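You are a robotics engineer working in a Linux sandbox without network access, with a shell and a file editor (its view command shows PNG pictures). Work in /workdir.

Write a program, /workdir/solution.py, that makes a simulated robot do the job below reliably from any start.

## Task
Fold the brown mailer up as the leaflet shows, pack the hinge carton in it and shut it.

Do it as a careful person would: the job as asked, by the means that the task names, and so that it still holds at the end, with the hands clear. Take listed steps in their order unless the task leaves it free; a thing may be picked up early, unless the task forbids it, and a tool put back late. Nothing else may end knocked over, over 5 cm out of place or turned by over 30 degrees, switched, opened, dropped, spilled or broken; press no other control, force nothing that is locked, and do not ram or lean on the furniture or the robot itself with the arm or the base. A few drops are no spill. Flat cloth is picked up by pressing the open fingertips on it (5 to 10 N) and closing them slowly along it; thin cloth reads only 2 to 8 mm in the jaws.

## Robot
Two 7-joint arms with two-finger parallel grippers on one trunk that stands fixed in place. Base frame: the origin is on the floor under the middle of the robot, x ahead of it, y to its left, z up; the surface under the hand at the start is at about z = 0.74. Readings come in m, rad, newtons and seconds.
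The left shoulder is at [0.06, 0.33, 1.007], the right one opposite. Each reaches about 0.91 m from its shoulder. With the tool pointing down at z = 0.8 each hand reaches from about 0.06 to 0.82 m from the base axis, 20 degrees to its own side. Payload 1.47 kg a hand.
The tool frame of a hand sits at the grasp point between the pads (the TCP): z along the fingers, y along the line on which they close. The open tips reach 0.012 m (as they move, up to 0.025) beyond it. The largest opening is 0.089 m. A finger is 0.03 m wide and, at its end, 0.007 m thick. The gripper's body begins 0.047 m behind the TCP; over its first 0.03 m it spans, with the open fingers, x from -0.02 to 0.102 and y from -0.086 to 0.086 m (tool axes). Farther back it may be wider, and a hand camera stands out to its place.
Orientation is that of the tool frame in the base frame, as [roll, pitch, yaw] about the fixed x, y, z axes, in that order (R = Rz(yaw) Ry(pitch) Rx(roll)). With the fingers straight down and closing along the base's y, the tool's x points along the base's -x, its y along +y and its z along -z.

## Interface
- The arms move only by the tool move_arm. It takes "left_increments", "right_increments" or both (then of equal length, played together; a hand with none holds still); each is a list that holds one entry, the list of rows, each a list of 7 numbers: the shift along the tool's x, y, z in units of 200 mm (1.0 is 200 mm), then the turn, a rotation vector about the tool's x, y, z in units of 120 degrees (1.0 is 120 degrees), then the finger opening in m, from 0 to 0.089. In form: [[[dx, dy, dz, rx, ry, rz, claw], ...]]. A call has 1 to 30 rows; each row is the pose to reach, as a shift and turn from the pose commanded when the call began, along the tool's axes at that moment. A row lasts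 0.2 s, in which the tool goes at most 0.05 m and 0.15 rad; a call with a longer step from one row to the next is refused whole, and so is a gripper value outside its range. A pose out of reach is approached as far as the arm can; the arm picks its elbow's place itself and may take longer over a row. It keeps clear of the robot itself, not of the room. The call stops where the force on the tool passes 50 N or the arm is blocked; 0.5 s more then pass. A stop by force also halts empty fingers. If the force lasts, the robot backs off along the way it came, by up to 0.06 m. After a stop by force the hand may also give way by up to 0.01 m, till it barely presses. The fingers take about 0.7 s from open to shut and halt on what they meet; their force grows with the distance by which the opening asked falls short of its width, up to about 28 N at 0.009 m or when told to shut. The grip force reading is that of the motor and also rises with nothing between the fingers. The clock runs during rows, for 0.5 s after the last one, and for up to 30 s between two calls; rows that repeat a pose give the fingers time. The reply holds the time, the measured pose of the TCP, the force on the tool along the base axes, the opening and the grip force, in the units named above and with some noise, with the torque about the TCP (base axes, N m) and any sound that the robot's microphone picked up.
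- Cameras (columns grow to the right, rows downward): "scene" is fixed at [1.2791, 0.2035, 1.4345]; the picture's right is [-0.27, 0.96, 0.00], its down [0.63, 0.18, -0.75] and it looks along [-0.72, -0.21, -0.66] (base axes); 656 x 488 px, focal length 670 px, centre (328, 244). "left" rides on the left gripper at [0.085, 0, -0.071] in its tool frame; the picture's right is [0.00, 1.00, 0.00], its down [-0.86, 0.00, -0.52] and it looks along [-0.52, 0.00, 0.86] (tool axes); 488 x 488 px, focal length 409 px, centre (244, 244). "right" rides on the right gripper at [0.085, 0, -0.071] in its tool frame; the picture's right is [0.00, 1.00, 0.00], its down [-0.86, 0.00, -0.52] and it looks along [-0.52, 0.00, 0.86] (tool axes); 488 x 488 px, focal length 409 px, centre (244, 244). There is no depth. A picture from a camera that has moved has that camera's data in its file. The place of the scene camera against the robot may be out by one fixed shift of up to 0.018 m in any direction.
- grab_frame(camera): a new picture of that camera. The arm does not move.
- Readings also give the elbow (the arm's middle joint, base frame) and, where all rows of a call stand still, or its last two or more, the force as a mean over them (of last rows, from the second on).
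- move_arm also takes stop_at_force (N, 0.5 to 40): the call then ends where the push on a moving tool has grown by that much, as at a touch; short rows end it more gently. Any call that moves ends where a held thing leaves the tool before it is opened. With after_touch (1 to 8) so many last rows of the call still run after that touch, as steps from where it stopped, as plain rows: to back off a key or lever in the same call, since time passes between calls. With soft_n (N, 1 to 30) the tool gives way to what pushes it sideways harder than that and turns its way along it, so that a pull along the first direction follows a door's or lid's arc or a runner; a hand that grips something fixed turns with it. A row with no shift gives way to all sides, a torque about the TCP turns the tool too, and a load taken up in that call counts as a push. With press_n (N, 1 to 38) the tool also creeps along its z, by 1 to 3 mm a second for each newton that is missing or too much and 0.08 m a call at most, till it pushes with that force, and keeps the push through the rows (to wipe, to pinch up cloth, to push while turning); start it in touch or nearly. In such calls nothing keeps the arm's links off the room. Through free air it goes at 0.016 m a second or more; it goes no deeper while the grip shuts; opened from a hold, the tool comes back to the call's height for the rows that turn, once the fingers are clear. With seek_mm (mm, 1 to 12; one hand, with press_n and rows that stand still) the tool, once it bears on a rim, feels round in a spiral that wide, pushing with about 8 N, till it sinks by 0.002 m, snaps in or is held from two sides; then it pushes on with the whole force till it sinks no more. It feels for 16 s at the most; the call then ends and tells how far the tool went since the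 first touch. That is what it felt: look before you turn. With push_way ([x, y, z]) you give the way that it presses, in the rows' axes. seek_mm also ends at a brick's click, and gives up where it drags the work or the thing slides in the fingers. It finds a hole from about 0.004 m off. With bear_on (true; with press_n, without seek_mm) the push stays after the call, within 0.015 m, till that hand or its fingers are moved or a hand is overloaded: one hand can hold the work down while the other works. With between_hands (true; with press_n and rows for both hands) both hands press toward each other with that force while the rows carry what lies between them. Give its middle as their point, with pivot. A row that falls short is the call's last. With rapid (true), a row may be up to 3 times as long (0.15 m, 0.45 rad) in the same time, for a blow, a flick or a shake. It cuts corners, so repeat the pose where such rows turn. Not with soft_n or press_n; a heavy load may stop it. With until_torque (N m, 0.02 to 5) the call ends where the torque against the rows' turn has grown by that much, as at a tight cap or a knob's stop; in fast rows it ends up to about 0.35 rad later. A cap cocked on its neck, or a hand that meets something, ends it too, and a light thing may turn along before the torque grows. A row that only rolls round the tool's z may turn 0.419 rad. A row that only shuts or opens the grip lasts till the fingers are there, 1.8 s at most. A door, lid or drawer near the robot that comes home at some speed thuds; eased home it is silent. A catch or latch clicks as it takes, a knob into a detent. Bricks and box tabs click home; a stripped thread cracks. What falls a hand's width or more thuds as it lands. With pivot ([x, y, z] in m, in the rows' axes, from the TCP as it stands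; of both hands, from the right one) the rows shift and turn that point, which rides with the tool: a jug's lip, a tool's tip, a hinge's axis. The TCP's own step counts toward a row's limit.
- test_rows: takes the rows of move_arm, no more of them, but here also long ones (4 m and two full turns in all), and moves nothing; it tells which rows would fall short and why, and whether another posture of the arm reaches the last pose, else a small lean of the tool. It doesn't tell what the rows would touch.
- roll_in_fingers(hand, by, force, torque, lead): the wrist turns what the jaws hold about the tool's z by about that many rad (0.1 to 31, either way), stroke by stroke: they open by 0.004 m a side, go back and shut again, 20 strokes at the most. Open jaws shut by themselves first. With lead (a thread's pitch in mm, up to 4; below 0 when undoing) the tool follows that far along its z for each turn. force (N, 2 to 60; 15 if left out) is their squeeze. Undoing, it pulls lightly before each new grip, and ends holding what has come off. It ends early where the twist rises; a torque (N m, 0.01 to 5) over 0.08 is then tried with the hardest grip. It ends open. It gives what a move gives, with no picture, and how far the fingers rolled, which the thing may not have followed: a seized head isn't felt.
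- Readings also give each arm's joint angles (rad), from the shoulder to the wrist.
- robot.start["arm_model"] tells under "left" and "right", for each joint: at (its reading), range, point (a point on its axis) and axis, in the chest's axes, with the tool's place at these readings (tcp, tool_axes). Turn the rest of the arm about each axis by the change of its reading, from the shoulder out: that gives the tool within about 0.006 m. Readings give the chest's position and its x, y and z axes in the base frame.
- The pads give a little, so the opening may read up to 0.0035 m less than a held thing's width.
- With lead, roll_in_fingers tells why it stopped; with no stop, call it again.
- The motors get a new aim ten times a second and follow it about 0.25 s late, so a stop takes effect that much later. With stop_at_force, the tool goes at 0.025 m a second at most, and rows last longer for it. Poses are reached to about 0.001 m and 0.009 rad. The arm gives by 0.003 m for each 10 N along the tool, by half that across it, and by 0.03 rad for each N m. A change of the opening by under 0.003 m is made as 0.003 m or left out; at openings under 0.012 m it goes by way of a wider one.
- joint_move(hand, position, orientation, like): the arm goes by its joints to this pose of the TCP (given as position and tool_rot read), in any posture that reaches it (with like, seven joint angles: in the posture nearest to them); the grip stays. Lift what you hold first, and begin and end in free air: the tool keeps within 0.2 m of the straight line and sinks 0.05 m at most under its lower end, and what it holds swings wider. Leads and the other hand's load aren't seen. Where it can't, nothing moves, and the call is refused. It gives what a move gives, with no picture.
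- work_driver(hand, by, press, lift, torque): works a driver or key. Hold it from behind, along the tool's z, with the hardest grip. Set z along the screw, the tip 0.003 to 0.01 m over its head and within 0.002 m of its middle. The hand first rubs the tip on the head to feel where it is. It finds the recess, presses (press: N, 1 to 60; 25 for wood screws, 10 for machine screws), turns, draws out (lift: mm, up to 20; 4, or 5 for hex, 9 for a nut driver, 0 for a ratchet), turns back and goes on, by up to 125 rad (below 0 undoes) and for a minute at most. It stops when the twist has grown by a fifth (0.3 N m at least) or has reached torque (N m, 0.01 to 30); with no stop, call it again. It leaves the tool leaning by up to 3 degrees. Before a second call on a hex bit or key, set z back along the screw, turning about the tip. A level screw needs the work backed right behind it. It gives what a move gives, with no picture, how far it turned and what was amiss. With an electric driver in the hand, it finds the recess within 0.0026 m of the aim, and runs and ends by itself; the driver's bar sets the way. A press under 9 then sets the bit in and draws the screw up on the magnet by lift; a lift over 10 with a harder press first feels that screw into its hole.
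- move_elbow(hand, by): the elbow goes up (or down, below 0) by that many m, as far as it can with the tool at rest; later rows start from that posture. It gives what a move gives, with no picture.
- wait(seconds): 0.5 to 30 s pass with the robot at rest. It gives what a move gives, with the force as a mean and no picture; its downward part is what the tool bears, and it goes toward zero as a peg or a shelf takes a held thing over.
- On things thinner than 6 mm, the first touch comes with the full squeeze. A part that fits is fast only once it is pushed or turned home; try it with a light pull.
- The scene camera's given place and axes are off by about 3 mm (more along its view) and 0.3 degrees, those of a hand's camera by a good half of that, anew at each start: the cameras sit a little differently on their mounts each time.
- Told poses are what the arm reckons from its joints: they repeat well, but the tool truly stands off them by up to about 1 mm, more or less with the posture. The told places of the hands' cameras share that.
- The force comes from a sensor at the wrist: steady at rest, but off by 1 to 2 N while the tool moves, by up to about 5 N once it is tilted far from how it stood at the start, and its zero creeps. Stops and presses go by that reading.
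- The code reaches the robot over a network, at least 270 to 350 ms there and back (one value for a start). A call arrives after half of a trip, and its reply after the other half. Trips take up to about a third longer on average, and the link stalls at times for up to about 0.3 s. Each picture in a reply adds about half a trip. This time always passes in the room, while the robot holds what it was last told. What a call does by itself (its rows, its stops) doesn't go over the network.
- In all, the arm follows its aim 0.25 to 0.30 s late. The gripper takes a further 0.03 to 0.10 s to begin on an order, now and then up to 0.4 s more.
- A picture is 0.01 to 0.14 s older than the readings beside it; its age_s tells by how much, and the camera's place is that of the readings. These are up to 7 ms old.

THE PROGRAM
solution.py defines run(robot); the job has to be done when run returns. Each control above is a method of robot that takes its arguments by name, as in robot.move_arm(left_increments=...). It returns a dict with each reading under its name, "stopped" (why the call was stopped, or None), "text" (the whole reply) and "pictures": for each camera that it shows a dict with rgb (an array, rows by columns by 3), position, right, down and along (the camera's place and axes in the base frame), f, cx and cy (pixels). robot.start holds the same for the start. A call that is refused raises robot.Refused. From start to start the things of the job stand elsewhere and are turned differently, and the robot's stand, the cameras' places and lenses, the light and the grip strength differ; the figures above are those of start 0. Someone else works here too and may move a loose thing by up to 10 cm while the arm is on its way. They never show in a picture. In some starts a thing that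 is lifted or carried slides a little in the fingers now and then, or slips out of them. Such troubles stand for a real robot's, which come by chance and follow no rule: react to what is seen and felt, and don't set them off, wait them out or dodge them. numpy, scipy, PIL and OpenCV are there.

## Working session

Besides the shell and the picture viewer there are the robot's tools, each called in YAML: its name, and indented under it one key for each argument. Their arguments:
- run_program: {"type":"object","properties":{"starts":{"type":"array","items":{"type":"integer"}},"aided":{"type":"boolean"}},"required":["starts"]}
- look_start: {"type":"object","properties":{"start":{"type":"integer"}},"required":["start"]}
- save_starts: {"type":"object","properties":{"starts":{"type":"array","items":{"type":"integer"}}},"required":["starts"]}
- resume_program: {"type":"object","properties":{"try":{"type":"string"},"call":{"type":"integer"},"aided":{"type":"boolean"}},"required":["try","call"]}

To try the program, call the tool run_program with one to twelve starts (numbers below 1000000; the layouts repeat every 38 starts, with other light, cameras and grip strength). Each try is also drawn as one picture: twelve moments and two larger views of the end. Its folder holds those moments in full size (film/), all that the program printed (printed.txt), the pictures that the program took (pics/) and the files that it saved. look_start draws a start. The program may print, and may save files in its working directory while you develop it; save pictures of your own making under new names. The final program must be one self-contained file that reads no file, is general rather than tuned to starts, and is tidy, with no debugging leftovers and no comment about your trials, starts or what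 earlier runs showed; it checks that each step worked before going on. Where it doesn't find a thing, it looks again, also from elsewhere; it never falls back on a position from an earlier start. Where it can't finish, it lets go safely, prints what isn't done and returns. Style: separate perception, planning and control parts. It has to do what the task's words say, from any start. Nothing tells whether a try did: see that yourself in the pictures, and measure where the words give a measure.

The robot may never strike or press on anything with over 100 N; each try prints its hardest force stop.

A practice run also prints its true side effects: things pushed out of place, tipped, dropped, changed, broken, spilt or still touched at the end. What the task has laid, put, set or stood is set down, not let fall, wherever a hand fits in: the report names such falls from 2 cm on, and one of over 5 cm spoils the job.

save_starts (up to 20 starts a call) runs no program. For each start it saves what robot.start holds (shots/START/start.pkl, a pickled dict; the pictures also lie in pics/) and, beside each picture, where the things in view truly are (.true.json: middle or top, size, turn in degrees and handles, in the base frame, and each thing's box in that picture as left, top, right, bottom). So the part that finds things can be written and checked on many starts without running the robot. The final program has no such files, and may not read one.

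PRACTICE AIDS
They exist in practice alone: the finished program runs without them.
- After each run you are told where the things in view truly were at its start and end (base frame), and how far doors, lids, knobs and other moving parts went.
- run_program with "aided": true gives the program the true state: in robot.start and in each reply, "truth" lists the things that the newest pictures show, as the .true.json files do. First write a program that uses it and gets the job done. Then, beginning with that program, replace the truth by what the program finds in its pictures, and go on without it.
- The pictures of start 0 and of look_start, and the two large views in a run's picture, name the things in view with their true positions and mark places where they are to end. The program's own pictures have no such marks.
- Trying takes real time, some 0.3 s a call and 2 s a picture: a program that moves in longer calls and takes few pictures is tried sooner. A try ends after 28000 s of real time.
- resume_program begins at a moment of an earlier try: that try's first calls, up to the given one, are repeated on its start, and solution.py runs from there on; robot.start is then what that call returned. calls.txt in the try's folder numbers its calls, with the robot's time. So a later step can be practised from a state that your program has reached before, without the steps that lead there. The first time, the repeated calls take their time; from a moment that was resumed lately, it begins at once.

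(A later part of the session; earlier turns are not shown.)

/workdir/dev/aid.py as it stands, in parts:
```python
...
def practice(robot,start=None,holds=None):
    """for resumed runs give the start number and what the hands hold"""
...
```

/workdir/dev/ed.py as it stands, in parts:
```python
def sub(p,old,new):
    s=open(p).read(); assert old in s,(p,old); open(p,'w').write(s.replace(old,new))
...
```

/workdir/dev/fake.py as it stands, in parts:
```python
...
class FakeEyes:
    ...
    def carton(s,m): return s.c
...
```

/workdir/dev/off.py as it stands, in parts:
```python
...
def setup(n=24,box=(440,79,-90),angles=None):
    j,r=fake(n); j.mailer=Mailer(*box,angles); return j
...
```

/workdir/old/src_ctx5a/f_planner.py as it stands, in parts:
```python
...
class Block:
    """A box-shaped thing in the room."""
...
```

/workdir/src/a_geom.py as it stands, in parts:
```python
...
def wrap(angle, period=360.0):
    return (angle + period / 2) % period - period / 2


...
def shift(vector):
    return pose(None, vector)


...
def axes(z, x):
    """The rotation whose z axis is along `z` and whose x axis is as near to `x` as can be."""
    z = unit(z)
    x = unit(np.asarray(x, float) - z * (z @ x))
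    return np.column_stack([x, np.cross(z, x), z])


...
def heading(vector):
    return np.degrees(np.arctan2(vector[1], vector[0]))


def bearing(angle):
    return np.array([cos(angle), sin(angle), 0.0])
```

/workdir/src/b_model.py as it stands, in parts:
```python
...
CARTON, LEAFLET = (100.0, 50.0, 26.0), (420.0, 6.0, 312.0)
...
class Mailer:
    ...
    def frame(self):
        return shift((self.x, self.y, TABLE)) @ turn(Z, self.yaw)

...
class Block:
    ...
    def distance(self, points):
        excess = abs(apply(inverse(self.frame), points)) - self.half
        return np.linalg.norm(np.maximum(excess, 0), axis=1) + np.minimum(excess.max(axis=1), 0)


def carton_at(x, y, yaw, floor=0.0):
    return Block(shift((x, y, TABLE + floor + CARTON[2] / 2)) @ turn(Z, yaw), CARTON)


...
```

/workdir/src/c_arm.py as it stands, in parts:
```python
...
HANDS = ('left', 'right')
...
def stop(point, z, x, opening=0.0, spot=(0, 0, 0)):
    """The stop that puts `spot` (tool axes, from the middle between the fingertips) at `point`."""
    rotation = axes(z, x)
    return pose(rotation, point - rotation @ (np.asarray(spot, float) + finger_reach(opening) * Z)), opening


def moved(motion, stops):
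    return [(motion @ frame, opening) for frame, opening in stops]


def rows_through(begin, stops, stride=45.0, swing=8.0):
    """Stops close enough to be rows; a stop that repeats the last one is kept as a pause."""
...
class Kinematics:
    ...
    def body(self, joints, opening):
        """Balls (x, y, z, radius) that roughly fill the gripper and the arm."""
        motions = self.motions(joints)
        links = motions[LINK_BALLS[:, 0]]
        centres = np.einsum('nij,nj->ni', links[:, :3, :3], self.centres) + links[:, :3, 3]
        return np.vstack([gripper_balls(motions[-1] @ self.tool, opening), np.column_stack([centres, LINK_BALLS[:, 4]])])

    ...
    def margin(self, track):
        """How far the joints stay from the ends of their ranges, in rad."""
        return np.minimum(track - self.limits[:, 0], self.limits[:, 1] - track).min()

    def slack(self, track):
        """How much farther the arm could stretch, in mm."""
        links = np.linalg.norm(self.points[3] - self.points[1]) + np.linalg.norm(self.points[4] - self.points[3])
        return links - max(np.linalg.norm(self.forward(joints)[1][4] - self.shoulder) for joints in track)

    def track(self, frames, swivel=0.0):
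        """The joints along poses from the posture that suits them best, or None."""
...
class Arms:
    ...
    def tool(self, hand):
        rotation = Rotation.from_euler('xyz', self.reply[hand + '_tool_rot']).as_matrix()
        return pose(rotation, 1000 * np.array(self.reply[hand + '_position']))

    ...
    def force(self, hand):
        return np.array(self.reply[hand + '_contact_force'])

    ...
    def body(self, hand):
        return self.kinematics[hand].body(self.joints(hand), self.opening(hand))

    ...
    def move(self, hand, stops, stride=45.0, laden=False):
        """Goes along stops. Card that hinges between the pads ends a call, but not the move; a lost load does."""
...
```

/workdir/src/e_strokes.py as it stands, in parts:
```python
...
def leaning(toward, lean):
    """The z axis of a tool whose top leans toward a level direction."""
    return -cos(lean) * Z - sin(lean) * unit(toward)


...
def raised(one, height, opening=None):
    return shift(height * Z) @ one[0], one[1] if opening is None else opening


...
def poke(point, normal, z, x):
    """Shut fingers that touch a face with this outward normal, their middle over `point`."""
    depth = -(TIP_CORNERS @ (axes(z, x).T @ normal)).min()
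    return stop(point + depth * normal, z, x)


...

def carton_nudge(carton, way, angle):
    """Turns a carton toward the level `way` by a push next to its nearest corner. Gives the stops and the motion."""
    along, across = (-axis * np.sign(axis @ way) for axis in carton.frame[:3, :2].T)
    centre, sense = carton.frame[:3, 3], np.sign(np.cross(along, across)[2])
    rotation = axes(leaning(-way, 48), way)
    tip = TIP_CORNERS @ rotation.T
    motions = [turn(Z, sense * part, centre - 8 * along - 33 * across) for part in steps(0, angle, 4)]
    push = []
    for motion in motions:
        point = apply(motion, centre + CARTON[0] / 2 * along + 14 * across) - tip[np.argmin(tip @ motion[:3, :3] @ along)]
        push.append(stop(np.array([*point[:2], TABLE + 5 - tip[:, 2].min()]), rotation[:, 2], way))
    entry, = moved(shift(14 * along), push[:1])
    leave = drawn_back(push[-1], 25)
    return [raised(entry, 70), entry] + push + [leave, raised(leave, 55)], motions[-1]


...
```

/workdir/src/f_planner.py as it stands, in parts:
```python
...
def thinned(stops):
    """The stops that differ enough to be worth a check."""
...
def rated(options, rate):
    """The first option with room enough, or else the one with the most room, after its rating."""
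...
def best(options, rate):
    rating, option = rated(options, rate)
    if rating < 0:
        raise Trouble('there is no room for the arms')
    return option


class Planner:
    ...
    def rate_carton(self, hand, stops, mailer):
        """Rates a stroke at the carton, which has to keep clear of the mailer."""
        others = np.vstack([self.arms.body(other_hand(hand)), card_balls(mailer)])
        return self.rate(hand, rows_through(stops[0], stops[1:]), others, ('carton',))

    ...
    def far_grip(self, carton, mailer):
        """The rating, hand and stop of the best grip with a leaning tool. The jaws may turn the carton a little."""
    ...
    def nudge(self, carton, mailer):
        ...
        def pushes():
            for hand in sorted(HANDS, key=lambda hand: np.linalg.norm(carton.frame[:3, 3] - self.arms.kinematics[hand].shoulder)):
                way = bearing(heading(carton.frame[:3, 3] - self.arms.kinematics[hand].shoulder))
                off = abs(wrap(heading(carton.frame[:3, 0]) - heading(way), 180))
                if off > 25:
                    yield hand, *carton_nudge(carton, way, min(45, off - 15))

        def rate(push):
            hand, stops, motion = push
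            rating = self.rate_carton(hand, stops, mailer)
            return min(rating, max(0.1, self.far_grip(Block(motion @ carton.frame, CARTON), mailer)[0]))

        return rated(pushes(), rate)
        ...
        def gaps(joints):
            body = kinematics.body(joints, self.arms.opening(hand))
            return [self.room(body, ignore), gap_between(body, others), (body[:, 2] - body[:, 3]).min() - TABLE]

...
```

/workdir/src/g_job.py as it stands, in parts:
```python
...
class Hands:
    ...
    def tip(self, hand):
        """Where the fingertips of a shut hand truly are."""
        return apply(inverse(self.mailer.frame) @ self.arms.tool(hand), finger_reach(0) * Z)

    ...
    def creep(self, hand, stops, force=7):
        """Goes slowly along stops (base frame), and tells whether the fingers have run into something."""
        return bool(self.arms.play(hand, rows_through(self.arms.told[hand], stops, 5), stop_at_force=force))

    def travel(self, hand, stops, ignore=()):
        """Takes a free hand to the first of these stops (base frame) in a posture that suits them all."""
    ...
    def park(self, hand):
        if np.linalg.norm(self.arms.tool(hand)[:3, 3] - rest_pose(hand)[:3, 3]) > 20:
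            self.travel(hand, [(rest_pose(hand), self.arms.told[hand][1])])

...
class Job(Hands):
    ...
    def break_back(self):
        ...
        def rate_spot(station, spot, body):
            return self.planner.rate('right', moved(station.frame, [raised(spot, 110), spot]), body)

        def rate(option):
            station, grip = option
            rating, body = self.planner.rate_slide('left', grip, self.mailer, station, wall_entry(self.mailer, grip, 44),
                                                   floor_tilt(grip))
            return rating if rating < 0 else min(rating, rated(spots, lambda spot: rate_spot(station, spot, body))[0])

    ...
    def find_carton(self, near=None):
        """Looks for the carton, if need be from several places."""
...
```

```bash
cd /workdir && cat dev/aid.py dev/fake.py dev/e18.py dev/ed.py dev/off.py mk.sh dev/mont.py
```

```text
# ---------------- practice helpers
import pickle, json, time, traceback
np.set_printoptions(precision=1,suppress=True,linewidth=200)
TN={'front wall':'front','back wall':'back','lid':'lid','tuck flap':'tuck'}
for e_,w_ in ((1,'left'),(-1,'right')):
    for a_,b_ in (('front ear','front ear'),('back ear','back ear'),('outer wall','outer'),('wall top','top'),('inner wall','inner'),('lid wing','wing')): TN[w_+' '+a_]=(b_,e_)
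def short(n): return n if isinstance(n,str) else ''.join(w[0] for w in n[0].split())+('+' if n[1]>0 else '-')
def show(m): return '(%.1f %.1f %.1f) '%(m.x,m.y,m.yaw)+' '.join('%s=%.0f'%(short(k),v) for k,v in m.angles.items() if abs(v)>2.5)
def from_truth(things,old=None):
    T={t['name'].replace('brown mailer ',''):t for t in things}
    m=old.copy() if old else Mailer(0,0,0)
    for k,t in T.items():
        if k in TN: m.angles[TN[k]]=t['now']
    m.tilt=None
    if 'brown mailer' in T:
        t=T['brown mailer']; m.x,m.y,m.yaw=t['centre'][0]*1000,t['centre'][1]*1000,wrap(t['yaw']+180); m.tilt=t['tilt']
    m.T=T
    return m
def true_things(T):
    l=T.get('mailer leaflet',{'centre':[0.65,-0.154,0.873],'yaw':180}); c=T.get('hinge carton')
    out={'leaflet':leaflet_at(l['centre'][0]*1e3,l['centre'][1]*1e3+95,wrap(l['yaw'],180))}
    if c: out['carton']=Block(shift(np.array(c['centre'])*1e3)@turn(Z,c['yaw']),CARTON)
    return out
def first_truth(n):
    th=[]
    for c in ('scene','left','right'):
        d=json.load(open(f'/workdir/shots/{n%38}/pics/000_{c}.true.json')); th+=d if isinstance(d,list) else d.get('things',d)
    return th
class TrueEyes:
    """truth instead of pictures; keeps the pictures with their truth for offline work"""
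    def __init__(s,robot,arms): s.r=robot; s.a=arms; s.k=0; s.tag=''
    def truth(s,info,cams=('scene','left','right')):
        out=[]; pics={}
        for c in cams:
            r=s.r.grab_frame(camera=c); out+=r.get('truth',[]); p=dict(r['pictures'][c]); p['rgb']=cv2.imencode('.jpg',p['rgb'],[1,97,cv2.IMWRITE_JPEG_SAMPLING_FACTOR,0x111111])[1]; pics[c]=p
            if 'heard' in r: print('   HEARD in picture',r['heard'])
        pickle.dump(dict(pics=pics,truth=out,tag=s.tag,bodies={h:s.a.body(h) for h in HANDS},tools={h:s.a.tool(h) for h in HANDS},joints={h:s.a.joints(h) for h in HANDS},openings={h:s.a.opening(h) for h in HANDS},**info),open('look%02d.pkl'%s.k,'wb')); s.k+=1
        return out
    def survey(s):
        m=from_truth(s.r.start.get('truth',[])+s.truth({})); print('survey',show(m)); return m,true_things(m.T)
    def mailer(s,e,b,held):
        changes={k:v for k,v in e.angles.items() if v!=b.angles[k]}
        m=from_truth(s.truth(dict(expected=(e.x,e.y,e.yaw,e.angles),before=(b.x,b.y,b.yaw,b.angles),held=held)),e); d=apply(inverse(e.frame),m.frame[:3,3])
        print('  see%d t=%.0f'%(s.k-1,s.a.reply['clock']),'off %.1f %.1f %.1f tilt %s'%(d[0],d[1],wrap(m.yaw-e.yaw),m.tilt),' '.join('%s=%.0f'%(short(k),v) for k,v in m.angles.items() if k in changes or abs(v-e.angles[k])>4),'(%.0f %.0f %.0f)'%(m.x,m.y,m.yaw)); return m
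    def carton(s,m):
        c=true_things(from_truth(s.truth(dict(carton=(m.x,m.y,m.yaw,m.angles)))).T).get('carton'); print('  carton',c and (c.frame[:3,3],round(heading(c.frame[:3,0])))); return c
class LoudArms(Arms):
    job=None; loud=False
    def st(s,h):
        m=s.job.mailer; I=inverse(m.frame); T=s.tool(h); g=s.opening(h); txt=s.reply['text']; extra=''
        if 'heard' in s.reply: extra+=' HEARD '+str(s.reply['heard'])
        for w in ('short',):
            if w in txt: extra+=' ['+txt[max(0,txt.find(w)-40):txt.find(w)+40].replace('\n',' ')+']'
        return '%s%s F%s g%.1f'%(h[0],apply(I@T,(0,0,finger_reach(g))),I[:3,:3]@s.force(h),g)+('/%.0fN'%s.reply[h+'_finger_force'] if 5<g<50 else '')+(' STOP '+s.reply['stopped'][:80] if s.reply['stopped'] else '')+extra
    def play(s,h,rows,**o):
        k=s.kinematics[h]; tr=k.follow(s.joints(h),[f for f,_ in thinned([s.told[h]]+rows)])
        r=Arms.play(s,h,rows,**o)
        if tr is not None and not r and s.job.mailer:
            dv=np.linalg.norm(k.forward(tr[-1])[1][3]-k.forward(s.joints(h))[1][3]); g=s.job.planner.room(s.body(h),('carton',))
            if dv>25 or g<12: print('   ELBOW off %.0f room %.0f'%(dv,g),h,np.round(10*tr[-1]),np.round(10*s.joints(h)))
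        if s.job.mailer and (s.loud or r or 'short' in s.reply['text'] or 'heard' in s.reply):
            d=''
            if 'truth' in s.reply:
                a=s.now(); ch={k:v for k,v in a.angles.items() if abs(v-s.last.get(k,0))>1.5}; s.last|=ch
                d='box %s %.0f t%s '%(apply(inverse(s.job.mailer.frame),a.frame[:3,3])[:2],wrap(a.yaw-s.job.mailer.yaw),a.tilt)+' '.join('%s=%.0f'%(short(k),v) for k,v in ch.items())
            print('   %.0f'%s.reply['clock'],s.st(h),d)
        return r
    last={}
    seen=None
    def now(s):
        s.seen=from_truth(s.reply.get('truth',[]),s.seen or s.job.mailer); return s.seen
def chunks(job,hand,stops,n):
    for a in range(0,len(stops),n): job.stroke(hand,stops[a:a+n])
_rated=rated
def rated(options,rate):
    import sys
    r=_rated(options,rate); f=sys._getframe(1)
    if f.f_code.co_name=='best' and r[0]<0.9: print('   (%s rates %.2f)'%(f.f_back.f_code.co_name,r[0]))
    return r
def go(job,first=0,last=99):
    for k,(name,step,done) in enumerate(job.steps()):
        if first<=k<=last:
            job.eyes.tag='%d %s'%(k,name); print('--',k,name,'t=%.0f'%job.arms.reply['clock']); job.carry_out(name,step,done)
def practice(robot,start=None,holds=None):
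    """for resumed runs give the start number and what the hands hold"""
    if start is not None: robot.start['arm_model']=pickle.load(open('/workdir/shots/%d/start.pkl'%(start%38),'rb'))['arm_model']
    arms=LoudArms(robot); job=Job(arms,TrueEyes(robot,arms)); arms.job=job
    if start is None: job.survey()
    else:
        job.mailer,job.planner.things=job.eyes.survey(); job.planner.things['leaflet']=true_things(from_truth(first_truth(start)).T)['leaflet']
    for h,k in (holds or {}).items(): arms.told[h]=(arms.told[h][0],0.0); job.holds[h]=k
    return job
"""offline dry run: a robot that goes exactly where it is told; the mailer does what is expected"""
import sys,glob; sys.path.insert(0,'/workdir')
exec(''.join(open(f).read() for f in sorted(glob.glob('/workdir/src/[a-y]_*.py'))+['/workdir/dev/aid.py']))
class FakeRobot:
    Refused=KeyboardInterrupt
    def __init__(s,n):
        s.start=pickle.load(open('/workdir/shots/%d/start.pkl'%n,'rb')); s.n=n
        s.k={h:Kinematics(s.start,h) for h in HANDS}; s.q={h:np.array(s.start[h+'_joint angles']) for h in HANDS}
        s.T={h:s.k[h].forward(s.q[h])[0] for h in HANDS}; s.g={h:88. for h in HANDS}; s.t=0; s.bad=[]; s.jumps=0; s.job=None
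    def reply(s):
        r=dict(clock=s.t,stopped=None,text='')
        for h in HANDS:
            names={f.name for f in traceback.extract_stack()}
            r[h+'_position']=s.T[h][:3,3]/1e3; r[h+'_tool_rot']=Rotation.from_matrix(s.T[h][:3,:3]).as_euler('xyz'); r[h+'_joint angles']=s.q[h]
            r[h+'_opening']=max(s.g[h],50 if 'grip_carton' in names or s.job.holds.get(h)=='carton' else 9 if 'pinch_side' in names else 2.5)/1e3
            r[h+'_contact_force']=np.array([0,0,20.*(s.job.holds.get(h)=='press')])
        return r
    def move_arm(s,**k):
        for h in HANDS:
            if h+'_increments' in k:
                T0=s.T[h]; rows=k[h+'_increments'][0]
                for r in rows:
                    s.T[h]=T0@pose(Rotation.from_rotvec(np.radians(120*np.array(r[3:6]))).as_matrix(),200*np.array(r[:3])); s.g[h]=r[6]*1e3
                    s.q[h],e=s.k[h].solve(s.T[h],s.q[h])
                    if e>1: s.bad.append((h,round(e),[f.name for f in traceback.extract_stack()][-6:-3]))
        s.t+=0.2*len(rows)+0.9; return s.reply()
    def joint_move(s,hand,position,orientation,like):
        s.T[hand]=pose(Rotation.from_euler('xyz',orientation).as_matrix(),np.array(position)*1e3); s.q[hand]=np.array(like); s.t+=2.2; s.jumps+=1; return s.reply()
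class FakeEyes:
    def __init__(s,n): s.m=from_truth(first_truth(n)); s.c=true_things(s.m.T)['carton']
    def survey(s): return s.m,true_things(s.m.T)
    def mailer(s,e,*a): return e.copy()
    def carton(s,m): return s.c
LOG=[]
def rated(options,rate):
    r=_rated(options,rate); f=sys._getframe(1)
    if f.f_code.co_name=='best' and r[0]<0.9: LOG.append('%s:%.2f'%(f.f_back.f_code.co_name,r[0]))
    return r
def fake(n):
    r=FakeRobot(n); a=Arms(r); e=FakeEyes(n); j=Job(a,e); r.job=j
    j.feel_edge=lambda hand,stop_at,way,reach,force:(j.stroke(hand,[stop_at(reach)]),(reach,force/1.8))[1]; a.bear=lambda *x:None
    j.feel_height=lambda hand,stop_at,level:(j.stroke(hand,[stop_at(level)]),level)[1]
    P=j.planner; fetch,nudge,put,far=P.fetch,P.nudge,j.put_in,P.far_grip
    def f2(c,h,g,m):
        st=fetch(c,h,g,m); way=unit(g[0][:3,0]*(1,1,0)); c2=carton_at(*c.frame[:2,3],heading(way)); e.next=Block(st[-1][0]@inverse(g[0])@c2.frame,CARTON)
        LOG.append('fetch %s lean %.0f skew %.0f r%.1f'%(h,np.degrees(np.arccos(-g[0][2,2])),wrap(heading(way)-heading(c.frame[:3,0]),180),far(c,m)[0])); return st
    def n2(c,m):
        x=nudge(c,m); LOG.append('nudge %.2f'%x[0]); e.next=x[1] and Block(x[1][2]@c.frame,CARTON); return x
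    bn=j.bring_nearer
    def b2(c): bn(c); e.c=e.next
    def p2(*x): put(*x); e.c=carton_at(j.mailer.x,j.mailer.y,j.mailer.yaw,3)
    P.fetch,P.nudge,j.put_in,j.bring_nearer=f2,n2,p2,b2
    j.survey(); return j,r
def dry(n):
    j,r=fake(n); out=[]; t=time.time(); last=None
    for k,(name,step,done) in enumerate(j.steps()):
        LOG.clear()
        try:
            step()
            if not done(): raise Trouble("not done")
        except Trouble as e: out.append('%d FAILS %s %s'%(k,e,LOG)); break
        p=(round(j.mailer.x),round(j.mailer.y),round(j.mailer.yaw))
        if LOG or r.bad or p!=last: out.append('%d%s%s%s'%(k,p if p!=last else '',LOG or '',r.bad[:1] or '')); r.bad=[]; last=p
    print(n,'t=%.0f jumps %d cpu %.0f'%(r.t,r.jumps,time.time()-t),' '.join(out),flush=True)
if __name__=='__main__':
    for n in sys.argv[1:]: dry(int(n))
def run(robot):
    j=practice(robot); j.arms.loud=True
    try: go(j); print('DONE',show(j.mailer))
    except Trouble as e: print('GAVE UP',e)
    j.clear_off()
def sub(p,old,new):
    s=open(p).read(); assert old in s,(p,old); open(p,'w').write(s.replace(old,new))
def between(p,a,b,new):
    s=open(p).read(); i=s.index(a); j=s.index(b,i) if b else len(s); open(p,'w').write(s[:i]+new+s[j:])
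import sys; sys.path.insert(0,'/workdir')
_n=__name__; __name__='off'
exec(open('/workdir/dev/fake.py').read())
def setup(n=24,box=(440,79,-90),angles=None):
    j,r=fake(n); j.mailer=Mailer(*box,angles); return j
def why(j,hand,stops,other=None,m=None):
    m=m or j.mailer; st=thinned(moved(m.frame,stops)); k=j.arms.kinematics[hand]; tr=k.track([f for f,_ in st])
    if tr is None: return 'unreachable'
    B=[k.body(q,g) for q,(_,g) in zip(tr,st)]
    s='margin %.2f slack %.0f low %.0f room %.0f'%(k.margin(tr),k.slack(tr),min((b[4:,2]-b[4:,3]).min() for b in B)-TABLE,j.planner.room(np.vstack(B)))
    if other is not None: s+=' other %.0f'%gap_between(np.vstack(B),other)
    return s
def holder(j,hand,one,m=None):
    m=m or j.mailer; k=j.arms.kinematics[hand]; return k.body(k.track([m.frame@one[0]])[0],one[1])
#!/bin/sh
cd /workdir; cat src/[a-y]_*.py dev/aid.py dev/$1.py > solution.py; python -c "import solution"
import sys
from PIL import Image, ImageDraw
def mont(files,out,cols=3,scale=1.0,crop=None):
    ims=[Image.open(f).convert('RGB') for f in files]
    if crop: ims=[i.crop(crop) for i in ims]
    ims=[i.resize((int(i.width*scale),int(i.height*scale)),Image.LANCZOS) for i in ims]
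    w=max(i.width for i in ims);h=max(i.height for i in ims)
    W=Image.new('RGB',(w*min(cols,len(ims)),h*((len(ims)+cols-1)//cols)))
    for k,i in enumerate(ims):
        d=ImageDraw.Draw(i); d.rectangle((0,0,120,11),fill=(0,0,0)); d.text((2,0),files[k].split('/')[-1][:-4],fill=(255,255,0))
        W.paste(i,(w*(k%cols),h*(k//cols)))
    W.save(out)
if __name__=='__main__':
    mont(sys.argv[3:],'/workdir/pics/m.png',int(sys.argv[1]),float(sys.argv[2]))
```

```bash
cd /workdir && python - <<'EOF'
import sys; sys.path.insert(0,'dev')
from ed import *
sub('src/g_job.py',"return rating if rating < 0 else min(rating, rated(spots, lambda spot: rate_spot(station, spot, body))[0])",
 "return rating if rating < 0 else min(rating, rated(spots, lambda spot: 1.5 * rate_spot(station, spot, body))[0])")
sub('src/e_strokes.py','''def carton_nudge(carton, way, angle):
    """Turns a carton toward the level `way` by a push next to its nearest corner. Gives the stops and the motion."""''','''def carton_nudge(carton, way, angle, lean, veer):
    """Turns a carton toward the level `way` by a push next to its nearest corner. Gives the stops and the motion."""''')
sub('src/e_strokes.py','''    rotation = axes(leaning(-way, 48), way)
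''','''    facing = bearing(heading(way) + veer)
    rotation = axes(leaning(-facing, lean), facing)
''')
sub('src/e_strokes.py',"TABLE + 5 - tip[:, 2].min()]), rotation[:, 2], way))","TABLE + 5 - tip[:, 2].min()]), rotation[:, 2], facing))")
sub('src/f_planner.py','''                if off > 25:
                    yield hand, *carton_nudge(carton, way, min(45, off - 15))
''','''                for lean, veer in itertools.product((48, 36, 25), (0, -20, -40)) if off > 25 else ():
                    yield hand, *carton_nudge(carton, way, min(45, off - 15), lean, veer)
''')
sub('src/f_planner.py','''            return min(rating, max(0.1, self.far_grip(Block(motion @ carton.frame, CARTON), mailer)[0]))
''','''            return rating if rating < 0 else min(rating, max(0.1, self.far_grip(Block(motion @ carton.frame, CARTON), mailer)[0]))
''')
EOF
(OMP_NUM_THREADS=1 python dev/fake.py 0 23 > /tmp/a.txt 2>&1 &  OMP_NUM_THREADS=1 python dev/fake.py 31 36 > /tmp/b.txt 2>&1; wait); cat /tmp/a.txt /tmp/b.txt
```

```text
0 t=535 jumps 68 cpu 25 0(587, 49, -4) 1(480, 81, -90)['break_back:0.70'] 3(480, 81, -105) 6['wall_hold:0.66'] 16['nudge 1.11', 'fetch right lean 47 skew -12 r1.1', 'fetch left lean 0 skew 0 r2.3']
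23 t=520 jumps 64 cpu 10 0(557, 88, 4) 1(480, 81, -90)['break_back:0.70'] 3(480, 81, -105) 6['wall_hold:0.66'] 16['fetch right lean 35 skew 0 r1.4', 'fetch left lean 0 skew 0 r2.3']
31 t=416 jumps 47 cpu 11 0(615, 117, -9) 1(480, 138, -105) 2(480, 138, -90) 6['wall_hold:0.67'] 16 FAILS the carton is out of reach ['nudge -1.23']
36 t=498 jumps 59 cpu 12 0(581, 5, -5) 1(480, 38, -90)['break_back:0.70'] 3(480, 58, -90) 6['wall_hold:0.66'] 16['fetch left lean 47 skew 12 r1.1']
```

```bash
cd /workdir && cat > /tmp/n31.py <<'EOF'
exec(open('/workdir/dev/off.py').read())
j=setup(31,(480,138,-90),{'front':90,'back':90,('outer',1):90,('outer',-1):90,('top',1):90,('top',-1):90,('inner',1):90,('inner',-1):90,('wing',1):90,('wing',-1):90,'tuck':55})
for h in HANDS: j.park(h)
c=j.planner.things['carton']; L=j.planner.things['leaflet']; print(c.frame[:3,3],heading(c.frame[:3,0]),L.frame[:3,3])
for hand in HANDS:
  k=j.arms.kinematics[hand]
  way=bearing(heading(c.frame[:3,3]-k.shoulder)); off=abs(wrap(heading(c.frame[:3,0])-heading(way),180)); print(hand,heading(way),off)
  for lean in (70,60,48,36,25):
    for veer in (20,0,-20,-40,-60):
        st,mo=carton_nudge(c,way,min(45,off-15),lean,veer)
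        st=thinned(rows_through(st[0],st[1:]))
        out=[]
        for sw in (0,-.5,.5,-1,1):
            tr=k.track([f for f,_ in st],sw)
            if tr is None: out.append('--'); continue
            B=np.array([k.body(q,0) for q in tr]); gaps=(L.distance(B.reshape(-1,4)[:,:3])-B.reshape(-1,4)[:,3]).reshape(B.shape[:2])
            out.append('sl%.0f g%.0f(%d) m%.2f'%(k.slack(tr),gaps.min(),gaps.min(0).argmin(),k.margin(tr)))
        if set(out)!={'--'}: print(lean,veer,out)
EOF
OMP_NUM_THREADS=1 python /tmp/n31.py; ls shots/31/pics
```

```text
[ 896. -133.  753.] -97.0 [ 615.  -234.2  872.6]
left -28.976560371882854 68.02343962811715
right 13.267642266068096 69.7323577339319
70 20 ['sl42 g-42(26) m0.31', 'sl48 g-44(26) m0.55', 'sl60 g-43(27) m0.38', 'sl53 g-45(27) m0.54', 'sl63 g-49(27) m0.39']
70 0 ['sl49 g-49(21) m0.70', 'sl44 g-51(20) m0.64', 'sl53 g-41(21) m0.66', 'sl39 g-41(28) m0.48', 'sl55 g-45(22) m0.51']
70 -20 ['sl21 g-46(8) m0.60', 'sl49 g-46(8) m0.51', 'sl13 g-50(20) m0.51', 'sl64 g-46(8) m0.44', 'sl8 g-50(21) m0.38']
70 -40 ['sl33 g-27(6) m0.77', 'sl41 g-27(6) m0.56', 'sl34 g-27(6) m0.80', 'sl46 g-27(6) m0.44', 'sl37 g-45(20) m0.78']
60 20 ['sl61 g-47(29) m0.64', 'sl42 g-47(27) m0.86', 'sl61 g-47(29) m0.64', 'sl46 g-49(27) m0.83', 'sl61 g-47(29) m0.64']
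60 0 ['sl60 g-49(29) m0.82', 'sl48 g-49(29) m0.78', 'sl62 g-49(29) m0.79', 'sl28 g-49(29) m0.57', 'sl52 g-49(29) m0.70']
60 -20 ['sl2 g-36(8) m0.55', 'sl65 g-47(27) m0.69', 'sl1 g-47(20) m0.54', 'sl66 g-46(27) m0.69', 'sl48 g-47(27) m0.74']
60 -40 ['sl32 g-31(6) m0.82', 'sl40 g-31(6) m0.69', 'sl30 g-31(6) m0.85', 'sl43 g-31(6) m0.59', 'sl32 g-41(20) m0.80']
48 20 ['sl46 g-42(24) m0.89', 'sl37 g-43(26) m0.91', 'sl51 g-49(27) m0.83', 'sl37 g-44(26) m0.84', 'sl51 g-44(23) m0.78']
48 0 ['sl58 g-48(27) m0.91', 'sl58 g-45(29) m0.91', 'sl58 g-45(29) m0.91', 'sl37 g-45(29) m0.82', 'sl58 g-45(29) m0.90']
48 -20 ['sl58 g-38(26) m0.89', 'sl59 g-41(26) m0.87', 'sl42 g-44(27) m0.92', 'sl58 g-40(26) m0.85', 'sl40 g-43(27) m0.85']
48 -40 ['sl27 g-33(6) m0.83', 'sl31 g-33(6) m0.76', 'sl23 g-33(6) m0.84', 'sl31 g-33(6) m0.67', 'sl22 g-39(20) m0.78']
36 20 ['sl30 g-50(28) m0.88', 'sl26 g-50(28) m0.87', 'sl31 g-50(28) m0.84', 'sl23 g-50(28) m0.80', 'sl28 g-50(28) m0.75']
36 0 ['sl38 g-44(8) m0.91', 'sl35 g-45(26) m0.89', 'sl37 g-44(8) m0.88', 'sl30 g-44(8) m0.81', 'sl32 g-44(8) m0.80']
36 -20 ['sl38 g-41(26) m0.91', 'sl38 g-37(26) m0.88', 'sl34 g-40(26) m0.90', 'sl34 g-28(6) m0.80', 'sl29 g-37(26) m0.82']
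36 -40 ['sl9 g-33(6) m0.75', 'sl10 g-33(6) m0.72', 'sl7 g-40(20) m0.74', 'sl9 g-33(6) m0.63', 'sl6 g-51(20) m0.68']
25 0 ['sl8 g-40(26) m0.76', 'sl7 g-39(26) m0.74', 'sl7 g-44(26) m0.74', 'sl5 g-44(26) m0.67', 'sl5 g-45(26) m0.66']
25 -20 ['sl8 g-26(26) m0.77', 'sl8 g-25(6) m0.74', 'sl7 g-29(26) m0.75', 'sl6 g-25(6) m0.67', 'sl6 g-43(20) m0.68']
000_left.json
000_left.png
000_left.true.json
000_right.json
000_right.png
000_right.true.json
000_scene.json
000_scene.png
000_scene.true.json
```

View /workdir/shots/31/pics/000_scene.png

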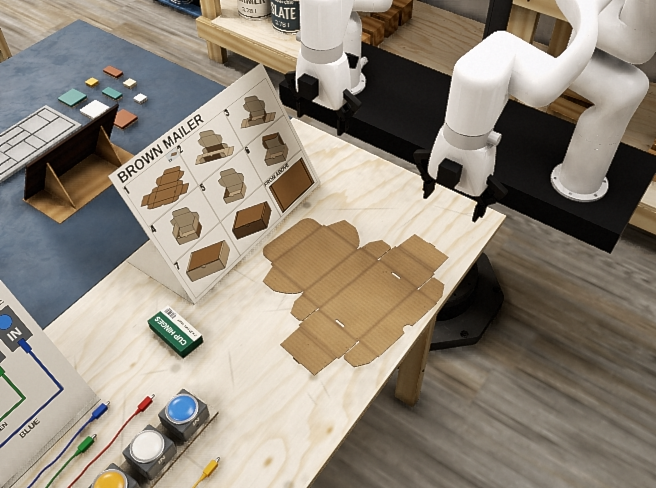

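```bash
cd /workdir && cat > /tmp/n31.py <<'EOF'
exec(open('/workdir/dev/off.py').read())
j=setup(31,(480,138,-90),{'front':90,'back':90,('outer',1):90,('outer',-1):90,('top',1):90,('top',-1):90,('inner',1):90,('inner',-1):90,('wing',1):90,('wing',-1):90,'tuck':55})
for h in HANDS: j.park(h)
c=j.planner.things['carton']; L=j.planner.things['leaflet']; print(c.frame[:3,3],heading(c.frame[:3,0]),L.frame[:3,3])
for dx,dy in ((0,0),(4,-26),(20,-10),(15,10),(-15,10)):
  print(dx,dy,[(yaw,round(j.planner.far_grip(carton_at(896+dx,-133+dy,yaw),j.mailer)[0],2)) for yaw in (45,20,0,-15,-30,-45,-60)])
EOF
OMP_NUM_THREADS=1 python /tmp/n31.py
```

```text
[ 896. -133.  753.] -97.0 [ 615.  -234.2  872.6]
0 0 [(45, np.float64(-0.99)), (20, np.float64(-0.09)), (0, np.float64(-0.16)), (-15, np.float64(0.08)), (-30, np.float64(-0.32)), (-45, -inf), (-60, -inf)]
4 -26 [(45, np.float64(-1.53)), (20, np.float64(-0.55)), (0, np.float64(-0.66)), (-15, np.float64(0.01)), (-30, np.float64(-0.49)), (-45, np.float64(-1.12)), (-60, -inf)]
20 -10 [(45, np.float64(-1.63)), (20, np.float64(-0.79)), (0, np.float64(-0.46)), (-15, np.float64(-0.23)), (-30, np.float64(-0.09)), (-45, -inf), (-60, -inf)]
15 10 [(45, np.float64(-1.32)), (20, np.float64(-0.17)), (0, np.float64(-0.46)), (-15, np.float64(0.18)), (-30, np.float64(-0.08)), (-45, -inf), (-60, -inf)]
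-15 10 [(45, np.float64(-0.55)), (20, np.float64(-0.25)), (0, np.float64(-0.03)), (-15, np.float64(0.08)), (-30, np.float64(0.11)), (-45, np.float64(0.25)), (-60, -inf)]
```

```bash
cd /workdir && cat > /tmp/n31.py <<'EOF'
exec(open('/workdir/dev/off.py').read())
j=setup(31,(480,138,-90),{'front':90,'back':90,('outer',1):90,('outer',-1):90,('top',1):90,('top',-1):90,('inner',1):90,('inner',-1):90,('wing',1):90,('wing',-1):90,'tuck':55})
for h in HANDS: j.park(h)
c=j.planner.things['carton']; L=j.planner.things['leaflet']; print(c.frame[:3,3],heading(c.frame[:3,0]),L.frame[:3,3])
k=j.arms.kinematics['right']
for p in ((935,-100,755),(890,-100,766),(885,-75,748)):
  print(p)
  for lean in (60,48,36,25):
    row=[]
    for hd in (20,5,-10,-25,-40):
        f=bearing(hd); st=stop(np.array(p,float),leaning(-f,lean),f)
        out=None
        for sw in (0,-.5,.5,-1,1):
            tr=k.track([st[0]],sw)
            if tr is None: continue
            B=np.array([k.body(q,0) for q in tr]); gaps=(L.distance(B.reshape(-1,4)[:,:3])-B.reshape(-1,4)[:,3]).reshape(B.shape[:2])
            o=(min(gaps.min(),k.slack(tr)),'sl%.0f g%.0f(%d) s%.1f'%(k.slack(tr),gaps.min(),gaps.min(0).argmin(),sw))
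            out=max(out or o,o)
        row.append('%d:%s'%(hd,out and out[1]))
    print(lean,row)
EOF
OMP_NUM_THREADS=1 python /tmp/n31.py
```

```text
[ 896. -133.  753.] -97.0 [ 615.  -234.2  872.6]
(935, -100, 755)
60 ['20:None', '5:None', '-10:None', '-25:None', '-40:None']
48 ['20:None', '5:None', '-10:None', '-25:None', '-40:None']
36 ['20:None', '5:None', '-10:None', '-25:None', '-40:None']
25 ['20:None', '5:None', '-10:None', '-25:None', '-40:None']
(890, -100, 766)
60 ['20:sl15 g9(6) s-1.0', '5:sl33 g-14(26) s-1.0', '-10:sl26 g37(4) s-1.0', '-25:sl0 g47(19) s-1.0', '-40:None']
48 ['20:sl16 g6(26) s-1.0', '5:sl21 g8(26) s-1.0', '-10:sl14 g43(4) s-0.5', '-25:None', '-40:None']
36 ['20:sl1 g8(26) s-1.0', '5:sl1 g1(20) s-0.5', '-10:None', '-25:None', '-40:None']
25 ['20:None', '5:None', '-10:None', '-25:None', '-40:None']
(885, -75, 748)
60 ['20:sl9 g21(6) s-1.0', '5:sl27 g-2(26) s-1.0', '-10:sl18 g49(4) s-1.0', '-25:None', '-40:None']
48 ['20:sl12 g10(26) s-1.0', '5:sl16 g16(26) s-1.0', '-10:sl6 g37(20) s-0.5', '-25:None', '-40:None']
36 ['20:sl0 g-37(20) s-1.0', '5:None', '-10:None', '-25:None', '-40:None']
25 ['20:None', '5:None', '-10:None', '-25:None', '-40:None']
```

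```bash
cd /workdir && cat > dev/e20.py <<'EOF'
def run(robot):
    j=practice(robot); j.arms.loud=False
    j.park('left'); j.park('right')
    for depth,stride in ((2,8),(4,8),(7,8),(3,20)):
        c=j.find_carton(); ctr=c.frame[:3,3]
        def opts():
            for hd in (-10,0,-20,10):
                for lean in (45,55,35):
                    for d in (0,25,35):
                        f=bearing(hd); ax=c.frame[:3,0]*np.sign(c.frame[:3,0]@bearing(135))
                        p=poke(ctr+d*ax+13*Z,Z,leaning(-f,lean),f)
                        e,=moved(shift(50*bearing(150)),[p])
                        yield [raised(p,50),raised(p,5),p,e,raised(e,50)]
        st=best(opts(),lambda s:j.planner.rate_carton('right',s,j.mailer))
        j.travel('right',st,('carton',))
        j.arms.move('right',st[:2]); f0=j.arms.force('right')
        hit=j.creep('right',[raised(st[2],-8)],3); z=j.arms.tool('right')[2,3]-st[2][0][2,3]; print('hit',hit,z,j.arms.force('right')-f0)
        j.arms.move('right',[raised(st[2],z-depth)]); print(j.arms.force('right')-f0)
        j.arms.move('right',[raised(st[3],z-depth)],stride=stride); print(j.arms.force('right')-f0)
        j.arms.move('right',st[4:])
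    j.find_carton()
EOF
./mk.sh e20
```

```text
(no output)
```

run_program:
  starts: [31,0]
  aided: true

```text
start 31: the program ran to its end; ended at 63 s after 48 calls; force stops 0; side effects: none; picture: runs/044_start31/film.png
truly, at the start (base frame, m): brown mailer middle [0.615, 0.117, 0.741], turned 171.0 degrees; hinge carton middle [0.896, -0.133, 0.753], turned -97.0 degrees; brown mailer inside top [0.614, 0.113, 0.743], turned 171.0 degrees; brown mailer right front ear middle [0.521, 0.209, 0.741], turned to -0.0 degrees (shut 90.0, open 0.0); brown mailer right outer wall middle [0.502, 0.136, 0.741], turned to -0.0 degrees (shut 90.0, open 0.0); brown mailer right wall top middle [0.474, 0.141, 0.741], turned to -0.0 degrees (shut 90.0, open 0.0); brown mailer right inner wall middle [0.446, 0.145, 0.741], turned to 0.0 degrees (shut 90.0, open 0.0); brown mailer right lid wing middle [0.496, -0.018, 0.741], turned to 0.0 degrees (shut 90.0, open 0.0); mailer leaflet middle [0.615, -0.247, 0.873], turned 180.0 degrees; brown mailer front wall middle [0.627, 0.193, 0.741], turned to 0.0 degrees (shut 90.0, open 0.0); brown mailer tuck flap middle [0.578, -0.104, 0.741], turned to -0.0 degrees (shut 90.0, open 0.0); brown mailer right back ear middle [0.497, 0.06, 0.741], turned to 0.0 degrees (shut 90.0, open 0.0); brown mailer lid middle [0.59, -0.033, 0.741], turned to -0.0 degrees (shut 90.0, open 0.0); brown mailer back wall middle [0.602, 0.041, 0.741], turned to -0.0 degrees (shut 90.0, open 0.0); brown mailer left front ear middle [0.733, 0.174, 0.741], turned to -0.0 degrees (shut 90.0, open 0.0); brown mailer left lid wing middle [0.684, -0.05, 0.741], turned to 0.0 degrees (shut 90.0, open 0.0)
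truly, at the end (base frame, m): brown mailer middle [0.61, 0.122, 0.741], turned 171.0 degrees; hinge carton middle [0.735, -0.036, 0.753], turned -79.0 degrees; brown mailer inside top [0.609, 0.118, 0.743], turned 171.0 degrees; brown mailer left lid wing middle [0.68, -0.044, 0.742], turned to 0.0 degrees (shut 90.0, open 0.0); brown mailer left back ear middle [0.704, 0.031, 0.742], turned to 0.0 degrees (shut 90.0, open 0.0); brown mailer lid middle [0.586, -0.029, 0.741], turned to 0.0 degrees (shut 90.0, open 0.0); brown mailer left wall top middle [0.751, 0.1, 0.742], turned to -0.0 degrees (shut 90.0, open 0.0); brown mailer left outer wall middle [0.722, 0.105, 0.742], turned to 0.0 degrees (shut 90.0, open 0.0); brown mailer back wall middle [0.598, 0.046, 0.741], turned to -0.0 degrees (shut 90.0, open 0.0); brown mailer left inner wall middle [0.778, 0.096, 0.742], turned to -0.0 degrees (shut 90.0, open 0.0); brown mailer tuck flap middle [0.575, -0.1, 0.741], turned to 0.0 degrees (shut 90.0, open 0.0); mailer leaflet middle [0.614, -0.246, 0.873], turned 180.0 degrees; brown mailer left front ear middle [0.727, 0.18, 0.742], turned to 0.0 degrees (shut 90.0, open 0.0); brown mailer right lid wing middle [0.492, -0.015, 0.741], turned to 0.0 degrees (shut 90.0, open 0.0); brown mailer right back ear middle [0.492, 0.063, 0.742], turned to 0.0 degrees (shut 90.0, open 0.0); brown mailer front wall middle [0.621, 0.198, 0.741], turned to 0.0 degrees (shut 90.0, open 0.0)
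truly, parts that move: brown mailer right front ear turns from 90 (shut) to 0 (open) degrees: -0 at the start, -0 to -0 on the way, -0 at the end; brown mailer right outer wall turns from 90 (shut) to 0 (open) degrees: -0 at the start, -0 to -0 on the way, -0 at the end; brown mailer right wall top turns from 90 (shut) to 0 (open) degrees: -0 at the start, -0 to -0 on the way, -0 at the end; brown mailer right inner wall turns from 90 (shut) to 0 (open) degrees: 0 at the start, 0 to 0 on the way, 0 at the end; brown mailer right lid wing turns from 90 (shut) to 0 (open) degrees: 0 at the start, 0 to 0 on the way, 0 at the end; brown mailer front wall turns from 90 (shut) to 0 (open) degrees: 0 at the start, 0 to 0 on the way, 0 at the end; brown mailer tuck flap turns from 90 (shut) to 0 (open) degrees: -0 at the start, -0 to -0 on the way, 0 at the end; brown mailer right back ear turns from 90 (shut) to 0 (open) degrees: 0 at the start, 0 to 0 on the way, 0 at the end
survey (615.0 117.0 -9.0) 
  carton (array([ 896., -133.,  753.]), -97)
   24 r[ 317.6 -202.8   39.2] F[-1.5  0.5  0.5] g0.0 STOP stopped in row 3 (right hand): the force on the tool changed by as much as was a box [0. 0.] 0 t0 
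hit True 3.7346362635382775 [-0.5  0.5  0.5]
[-1.  -0.4  2.5]
[ 1.6 -0.1  3.4]
  carton (array([ 856., -109.,  753.]), -91)
   36 r[ 273.8 -184.5   37.8] F[-0.5  1.   0.5] g0.0 STOP stopped in row 2 (right hand): the force on the tool changed by as much as was a box [0. 0.] 0 t0 
hit True 4.10010463968797 [0.3 0.3 0. ]
[1.  1.4 3.1]
[ 1.8 -1.   3.8]
  carton (array([817., -85., 753.]), -81)
   46 r[ 231.5 -167.1   37.8] F[-0.9  0.5  0.5] g0.0 STOP stopped in row 3 (right hand): the force on the tool changed by as much as was a box [0. 0.] 0 t0 
hit True 4.10010463968797 [-0.3  0.2  0.6]
[-2.6 -1.1  7.6]
[ 2.9 -0.2  6.5]
  carton (array([775., -62., 753.]), -77)
   57 r[ 186.  -151.7   37.6] F[-1.1  0.2  0.6] g0.0 STOP stopped in row 2 (right hand): the force on the tool changed by as much as was a box [0. 0.] 0 t0 
hit True 3.900104639687811 [-0.6  0.   0.5]
[-2.5 -1.   3.8]
[0.6 0.3 2.7]
  carton (array([735., -36., 753.]), -79)

start 0: the program crashed; ended at 22 s after 14 calls; force stops 1, the hardest at 50 N; side effects: none; picture: runs/044_start0/film.png
truly, at the start (base frame, m): brown mailer middle [0.587, 0.049, 0.741], turned 176.0 degrees; hinge carton middle [0.891, -0.143, 0.753], turned -122.0 degrees; brown mailer inside top [0.587, 0.045, 0.743], turned 176.0 degrees; mailer leaflet middle [0.55, -0.304, 0.873], turned 180.0 degrees; brown mailer tuck flap middle [0.57, -0.175, 0.741], turned to -0.0 degrees (shut 90.0, open 0.0); brown mailer lid middle [0.575, -0.103, 0.741], turned to -0.0 degrees (shut 90.0, open 0.0); brown mailer left lid wing middle [0.67, -0.112, 0.741], turned to 0.0 degrees (shut 90.0, open 0.0); brown mailer right lid wing middle [0.48, -0.097, 0.741], turned to 0.0 degrees (shut 90.0, open 0.0); brown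 mailer right front ear middle [0.486, 0.132, 0.741], turned to -0.0 degrees (shut 90.0, open 0.0); brown mailer right inner wall middle [0.417, 0.062, 0.741], turned to 0.0 degrees (shut 90.0, open 0.0); brown mailer right wall top middle [0.445, 0.06, 0.741], turned to -0.0 degrees (shut 90.0, open 0.0); brown mailer right outer wall middle [0.474, 0.058, 0.741], turned to -0.0 degrees (shut 90.0, open 0.0); brown mailer back wall middle [0.581, -0.028, 0.741], turned to -0.0 degrees (shut 90.0, open 0.0); brown mailer front wall middle [0.593, 0.125, 0.741], turned to 0.0 degrees (shut 90.0, open 0.0); brown mailer left back ear middle [0.688, -0.035, 0.741], turned to 0.0 degrees (shut 90.0, open 0.0); brown mailer right back ear middle [0.475, -0.018, 0.741], turned to 0.0 degrees (shut 90.0, open 0.0)
truly, at the end (base frame, m): brown mailer middle [0.587, 0.049, 0.741], turned 176.0 degrees; hinge carton middle [0.886, -0.146, 0.753], turned -122.0 degrees; brown mailer inside top [0.587, 0.045, 0.743], turned 176.0 degrees; red plug middle [0.983, -0.125, 0.746], turned 180.0 degrees; blue plug middle [1.038, -0.179, 0.746], turned 180.0 degrees; brown mailer left lid wing middle [0.67, -0.112, 0.741], turned to 0.0 degrees (shut 90.0, open 0.0); brown mailer left inner wall middle [0.758, 0.035, 0.741], turned to 0.0 degrees (shut 90.0, open 0.0); brown mailer left back ear middle [0.688, -0.035, 0.741], turned to 0.0 degrees (shut 90.0, open 0.0); brown mailer left wall top middle [0.73, 0.038, 0.741], turned to -0.0 degrees (shut 90.0, open 0.0); brown mailer left outer wall middle [0.701, 0.04, 0.741], turned to -0.0 degrees (shut 90.0, open 0.0); brown mailer lid middle [0.575, -0.103, 0.741], turned to -0.0 degrees (shut 90.0, open 0.0); brown mailer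 tuck flap middle [0.57, -0.175, 0.741], turned to -0.0 degrees (shut 90.0, open 0.0); brown mailer left front ear middle [0.7, 0.116, 0.741], turned to -0.0 degrees (shut 90.0, open 0.0); brown mailer back wall middle [0.581, -0.028, 0.741], turned to -0.0 degrees (shut 90.0, open 0.0); mailer leaflet middle [0.55, -0.304, 0.873], turned 180.0 degrees; wiring chart middle [1.23, -0.294, 0.873], turned 180.0 degrees
truly, parts that move: brown mailer tuck flap turns from 90 (shut) to 0 (open) degrees: -0 at the start, -0 to -0 on the way, -0 at the end; brown mailer lid turns from 90 (shut) to 0 (open) degrees: -0 at the start, -0 to -0 on the way, -0 at the end; brown mailer left lid wing turns from 90 (shut) to 0 (open) degrees: 0 at the start, 0 to 0 on the way, 0 at the end; brown mailer right lid wing turns from 90 (shut) to 0 (open) degrees: 0 at the start, 0 to 0 on the way, 0 at the end; brown mailer right front ear turns from 90 (shut) to 0 (open) degrees: -0 at the start, -0 to -0 on the way, -0 at the end; brown mailer right inner wall turns from 90 (shut) to 0 (open) degrees: 0 at the start, 0 to 0 on the way, 0 at the end; brown mailer right wall top turns from 90 (shut) to 0 (open) degrees: -0 at the start, -0 to -0 on the way, -0 at the end; brown mailer right outer wall turns from 90 (shut) to 0 (open) degrees: -0 at the start, -0 to -0 on the way, -0 at the end
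survey (587.0 49.0 -4.0) 
  carton (array([ 891., -143.,  753.]), -122)
   22 r[ 315.  -170.3   37.8] F[-0.4  0.8 -0.1] g0.0 STOP stopped in row 2 (right hand): the force on the tool passed its limit at 50 N (t box [0. 0.] 0 t0 
Traceback (most recent call last):
  File "solution.py", line 1686, in run
    j.arms.move('right',st[:2]); f0=j.arms.force('right')
    ~~~~~~~~~~~^^^^^^^^^^^^^^^^
  File "solution.py", line 407, in move
    raise Trouble(stopped)
<run_path>.Trouble: stopped in row 2 (right hand): the force on the tool passed its limit at 50 N (the readings are from after the stop); the commanded pose is now the measured one
```

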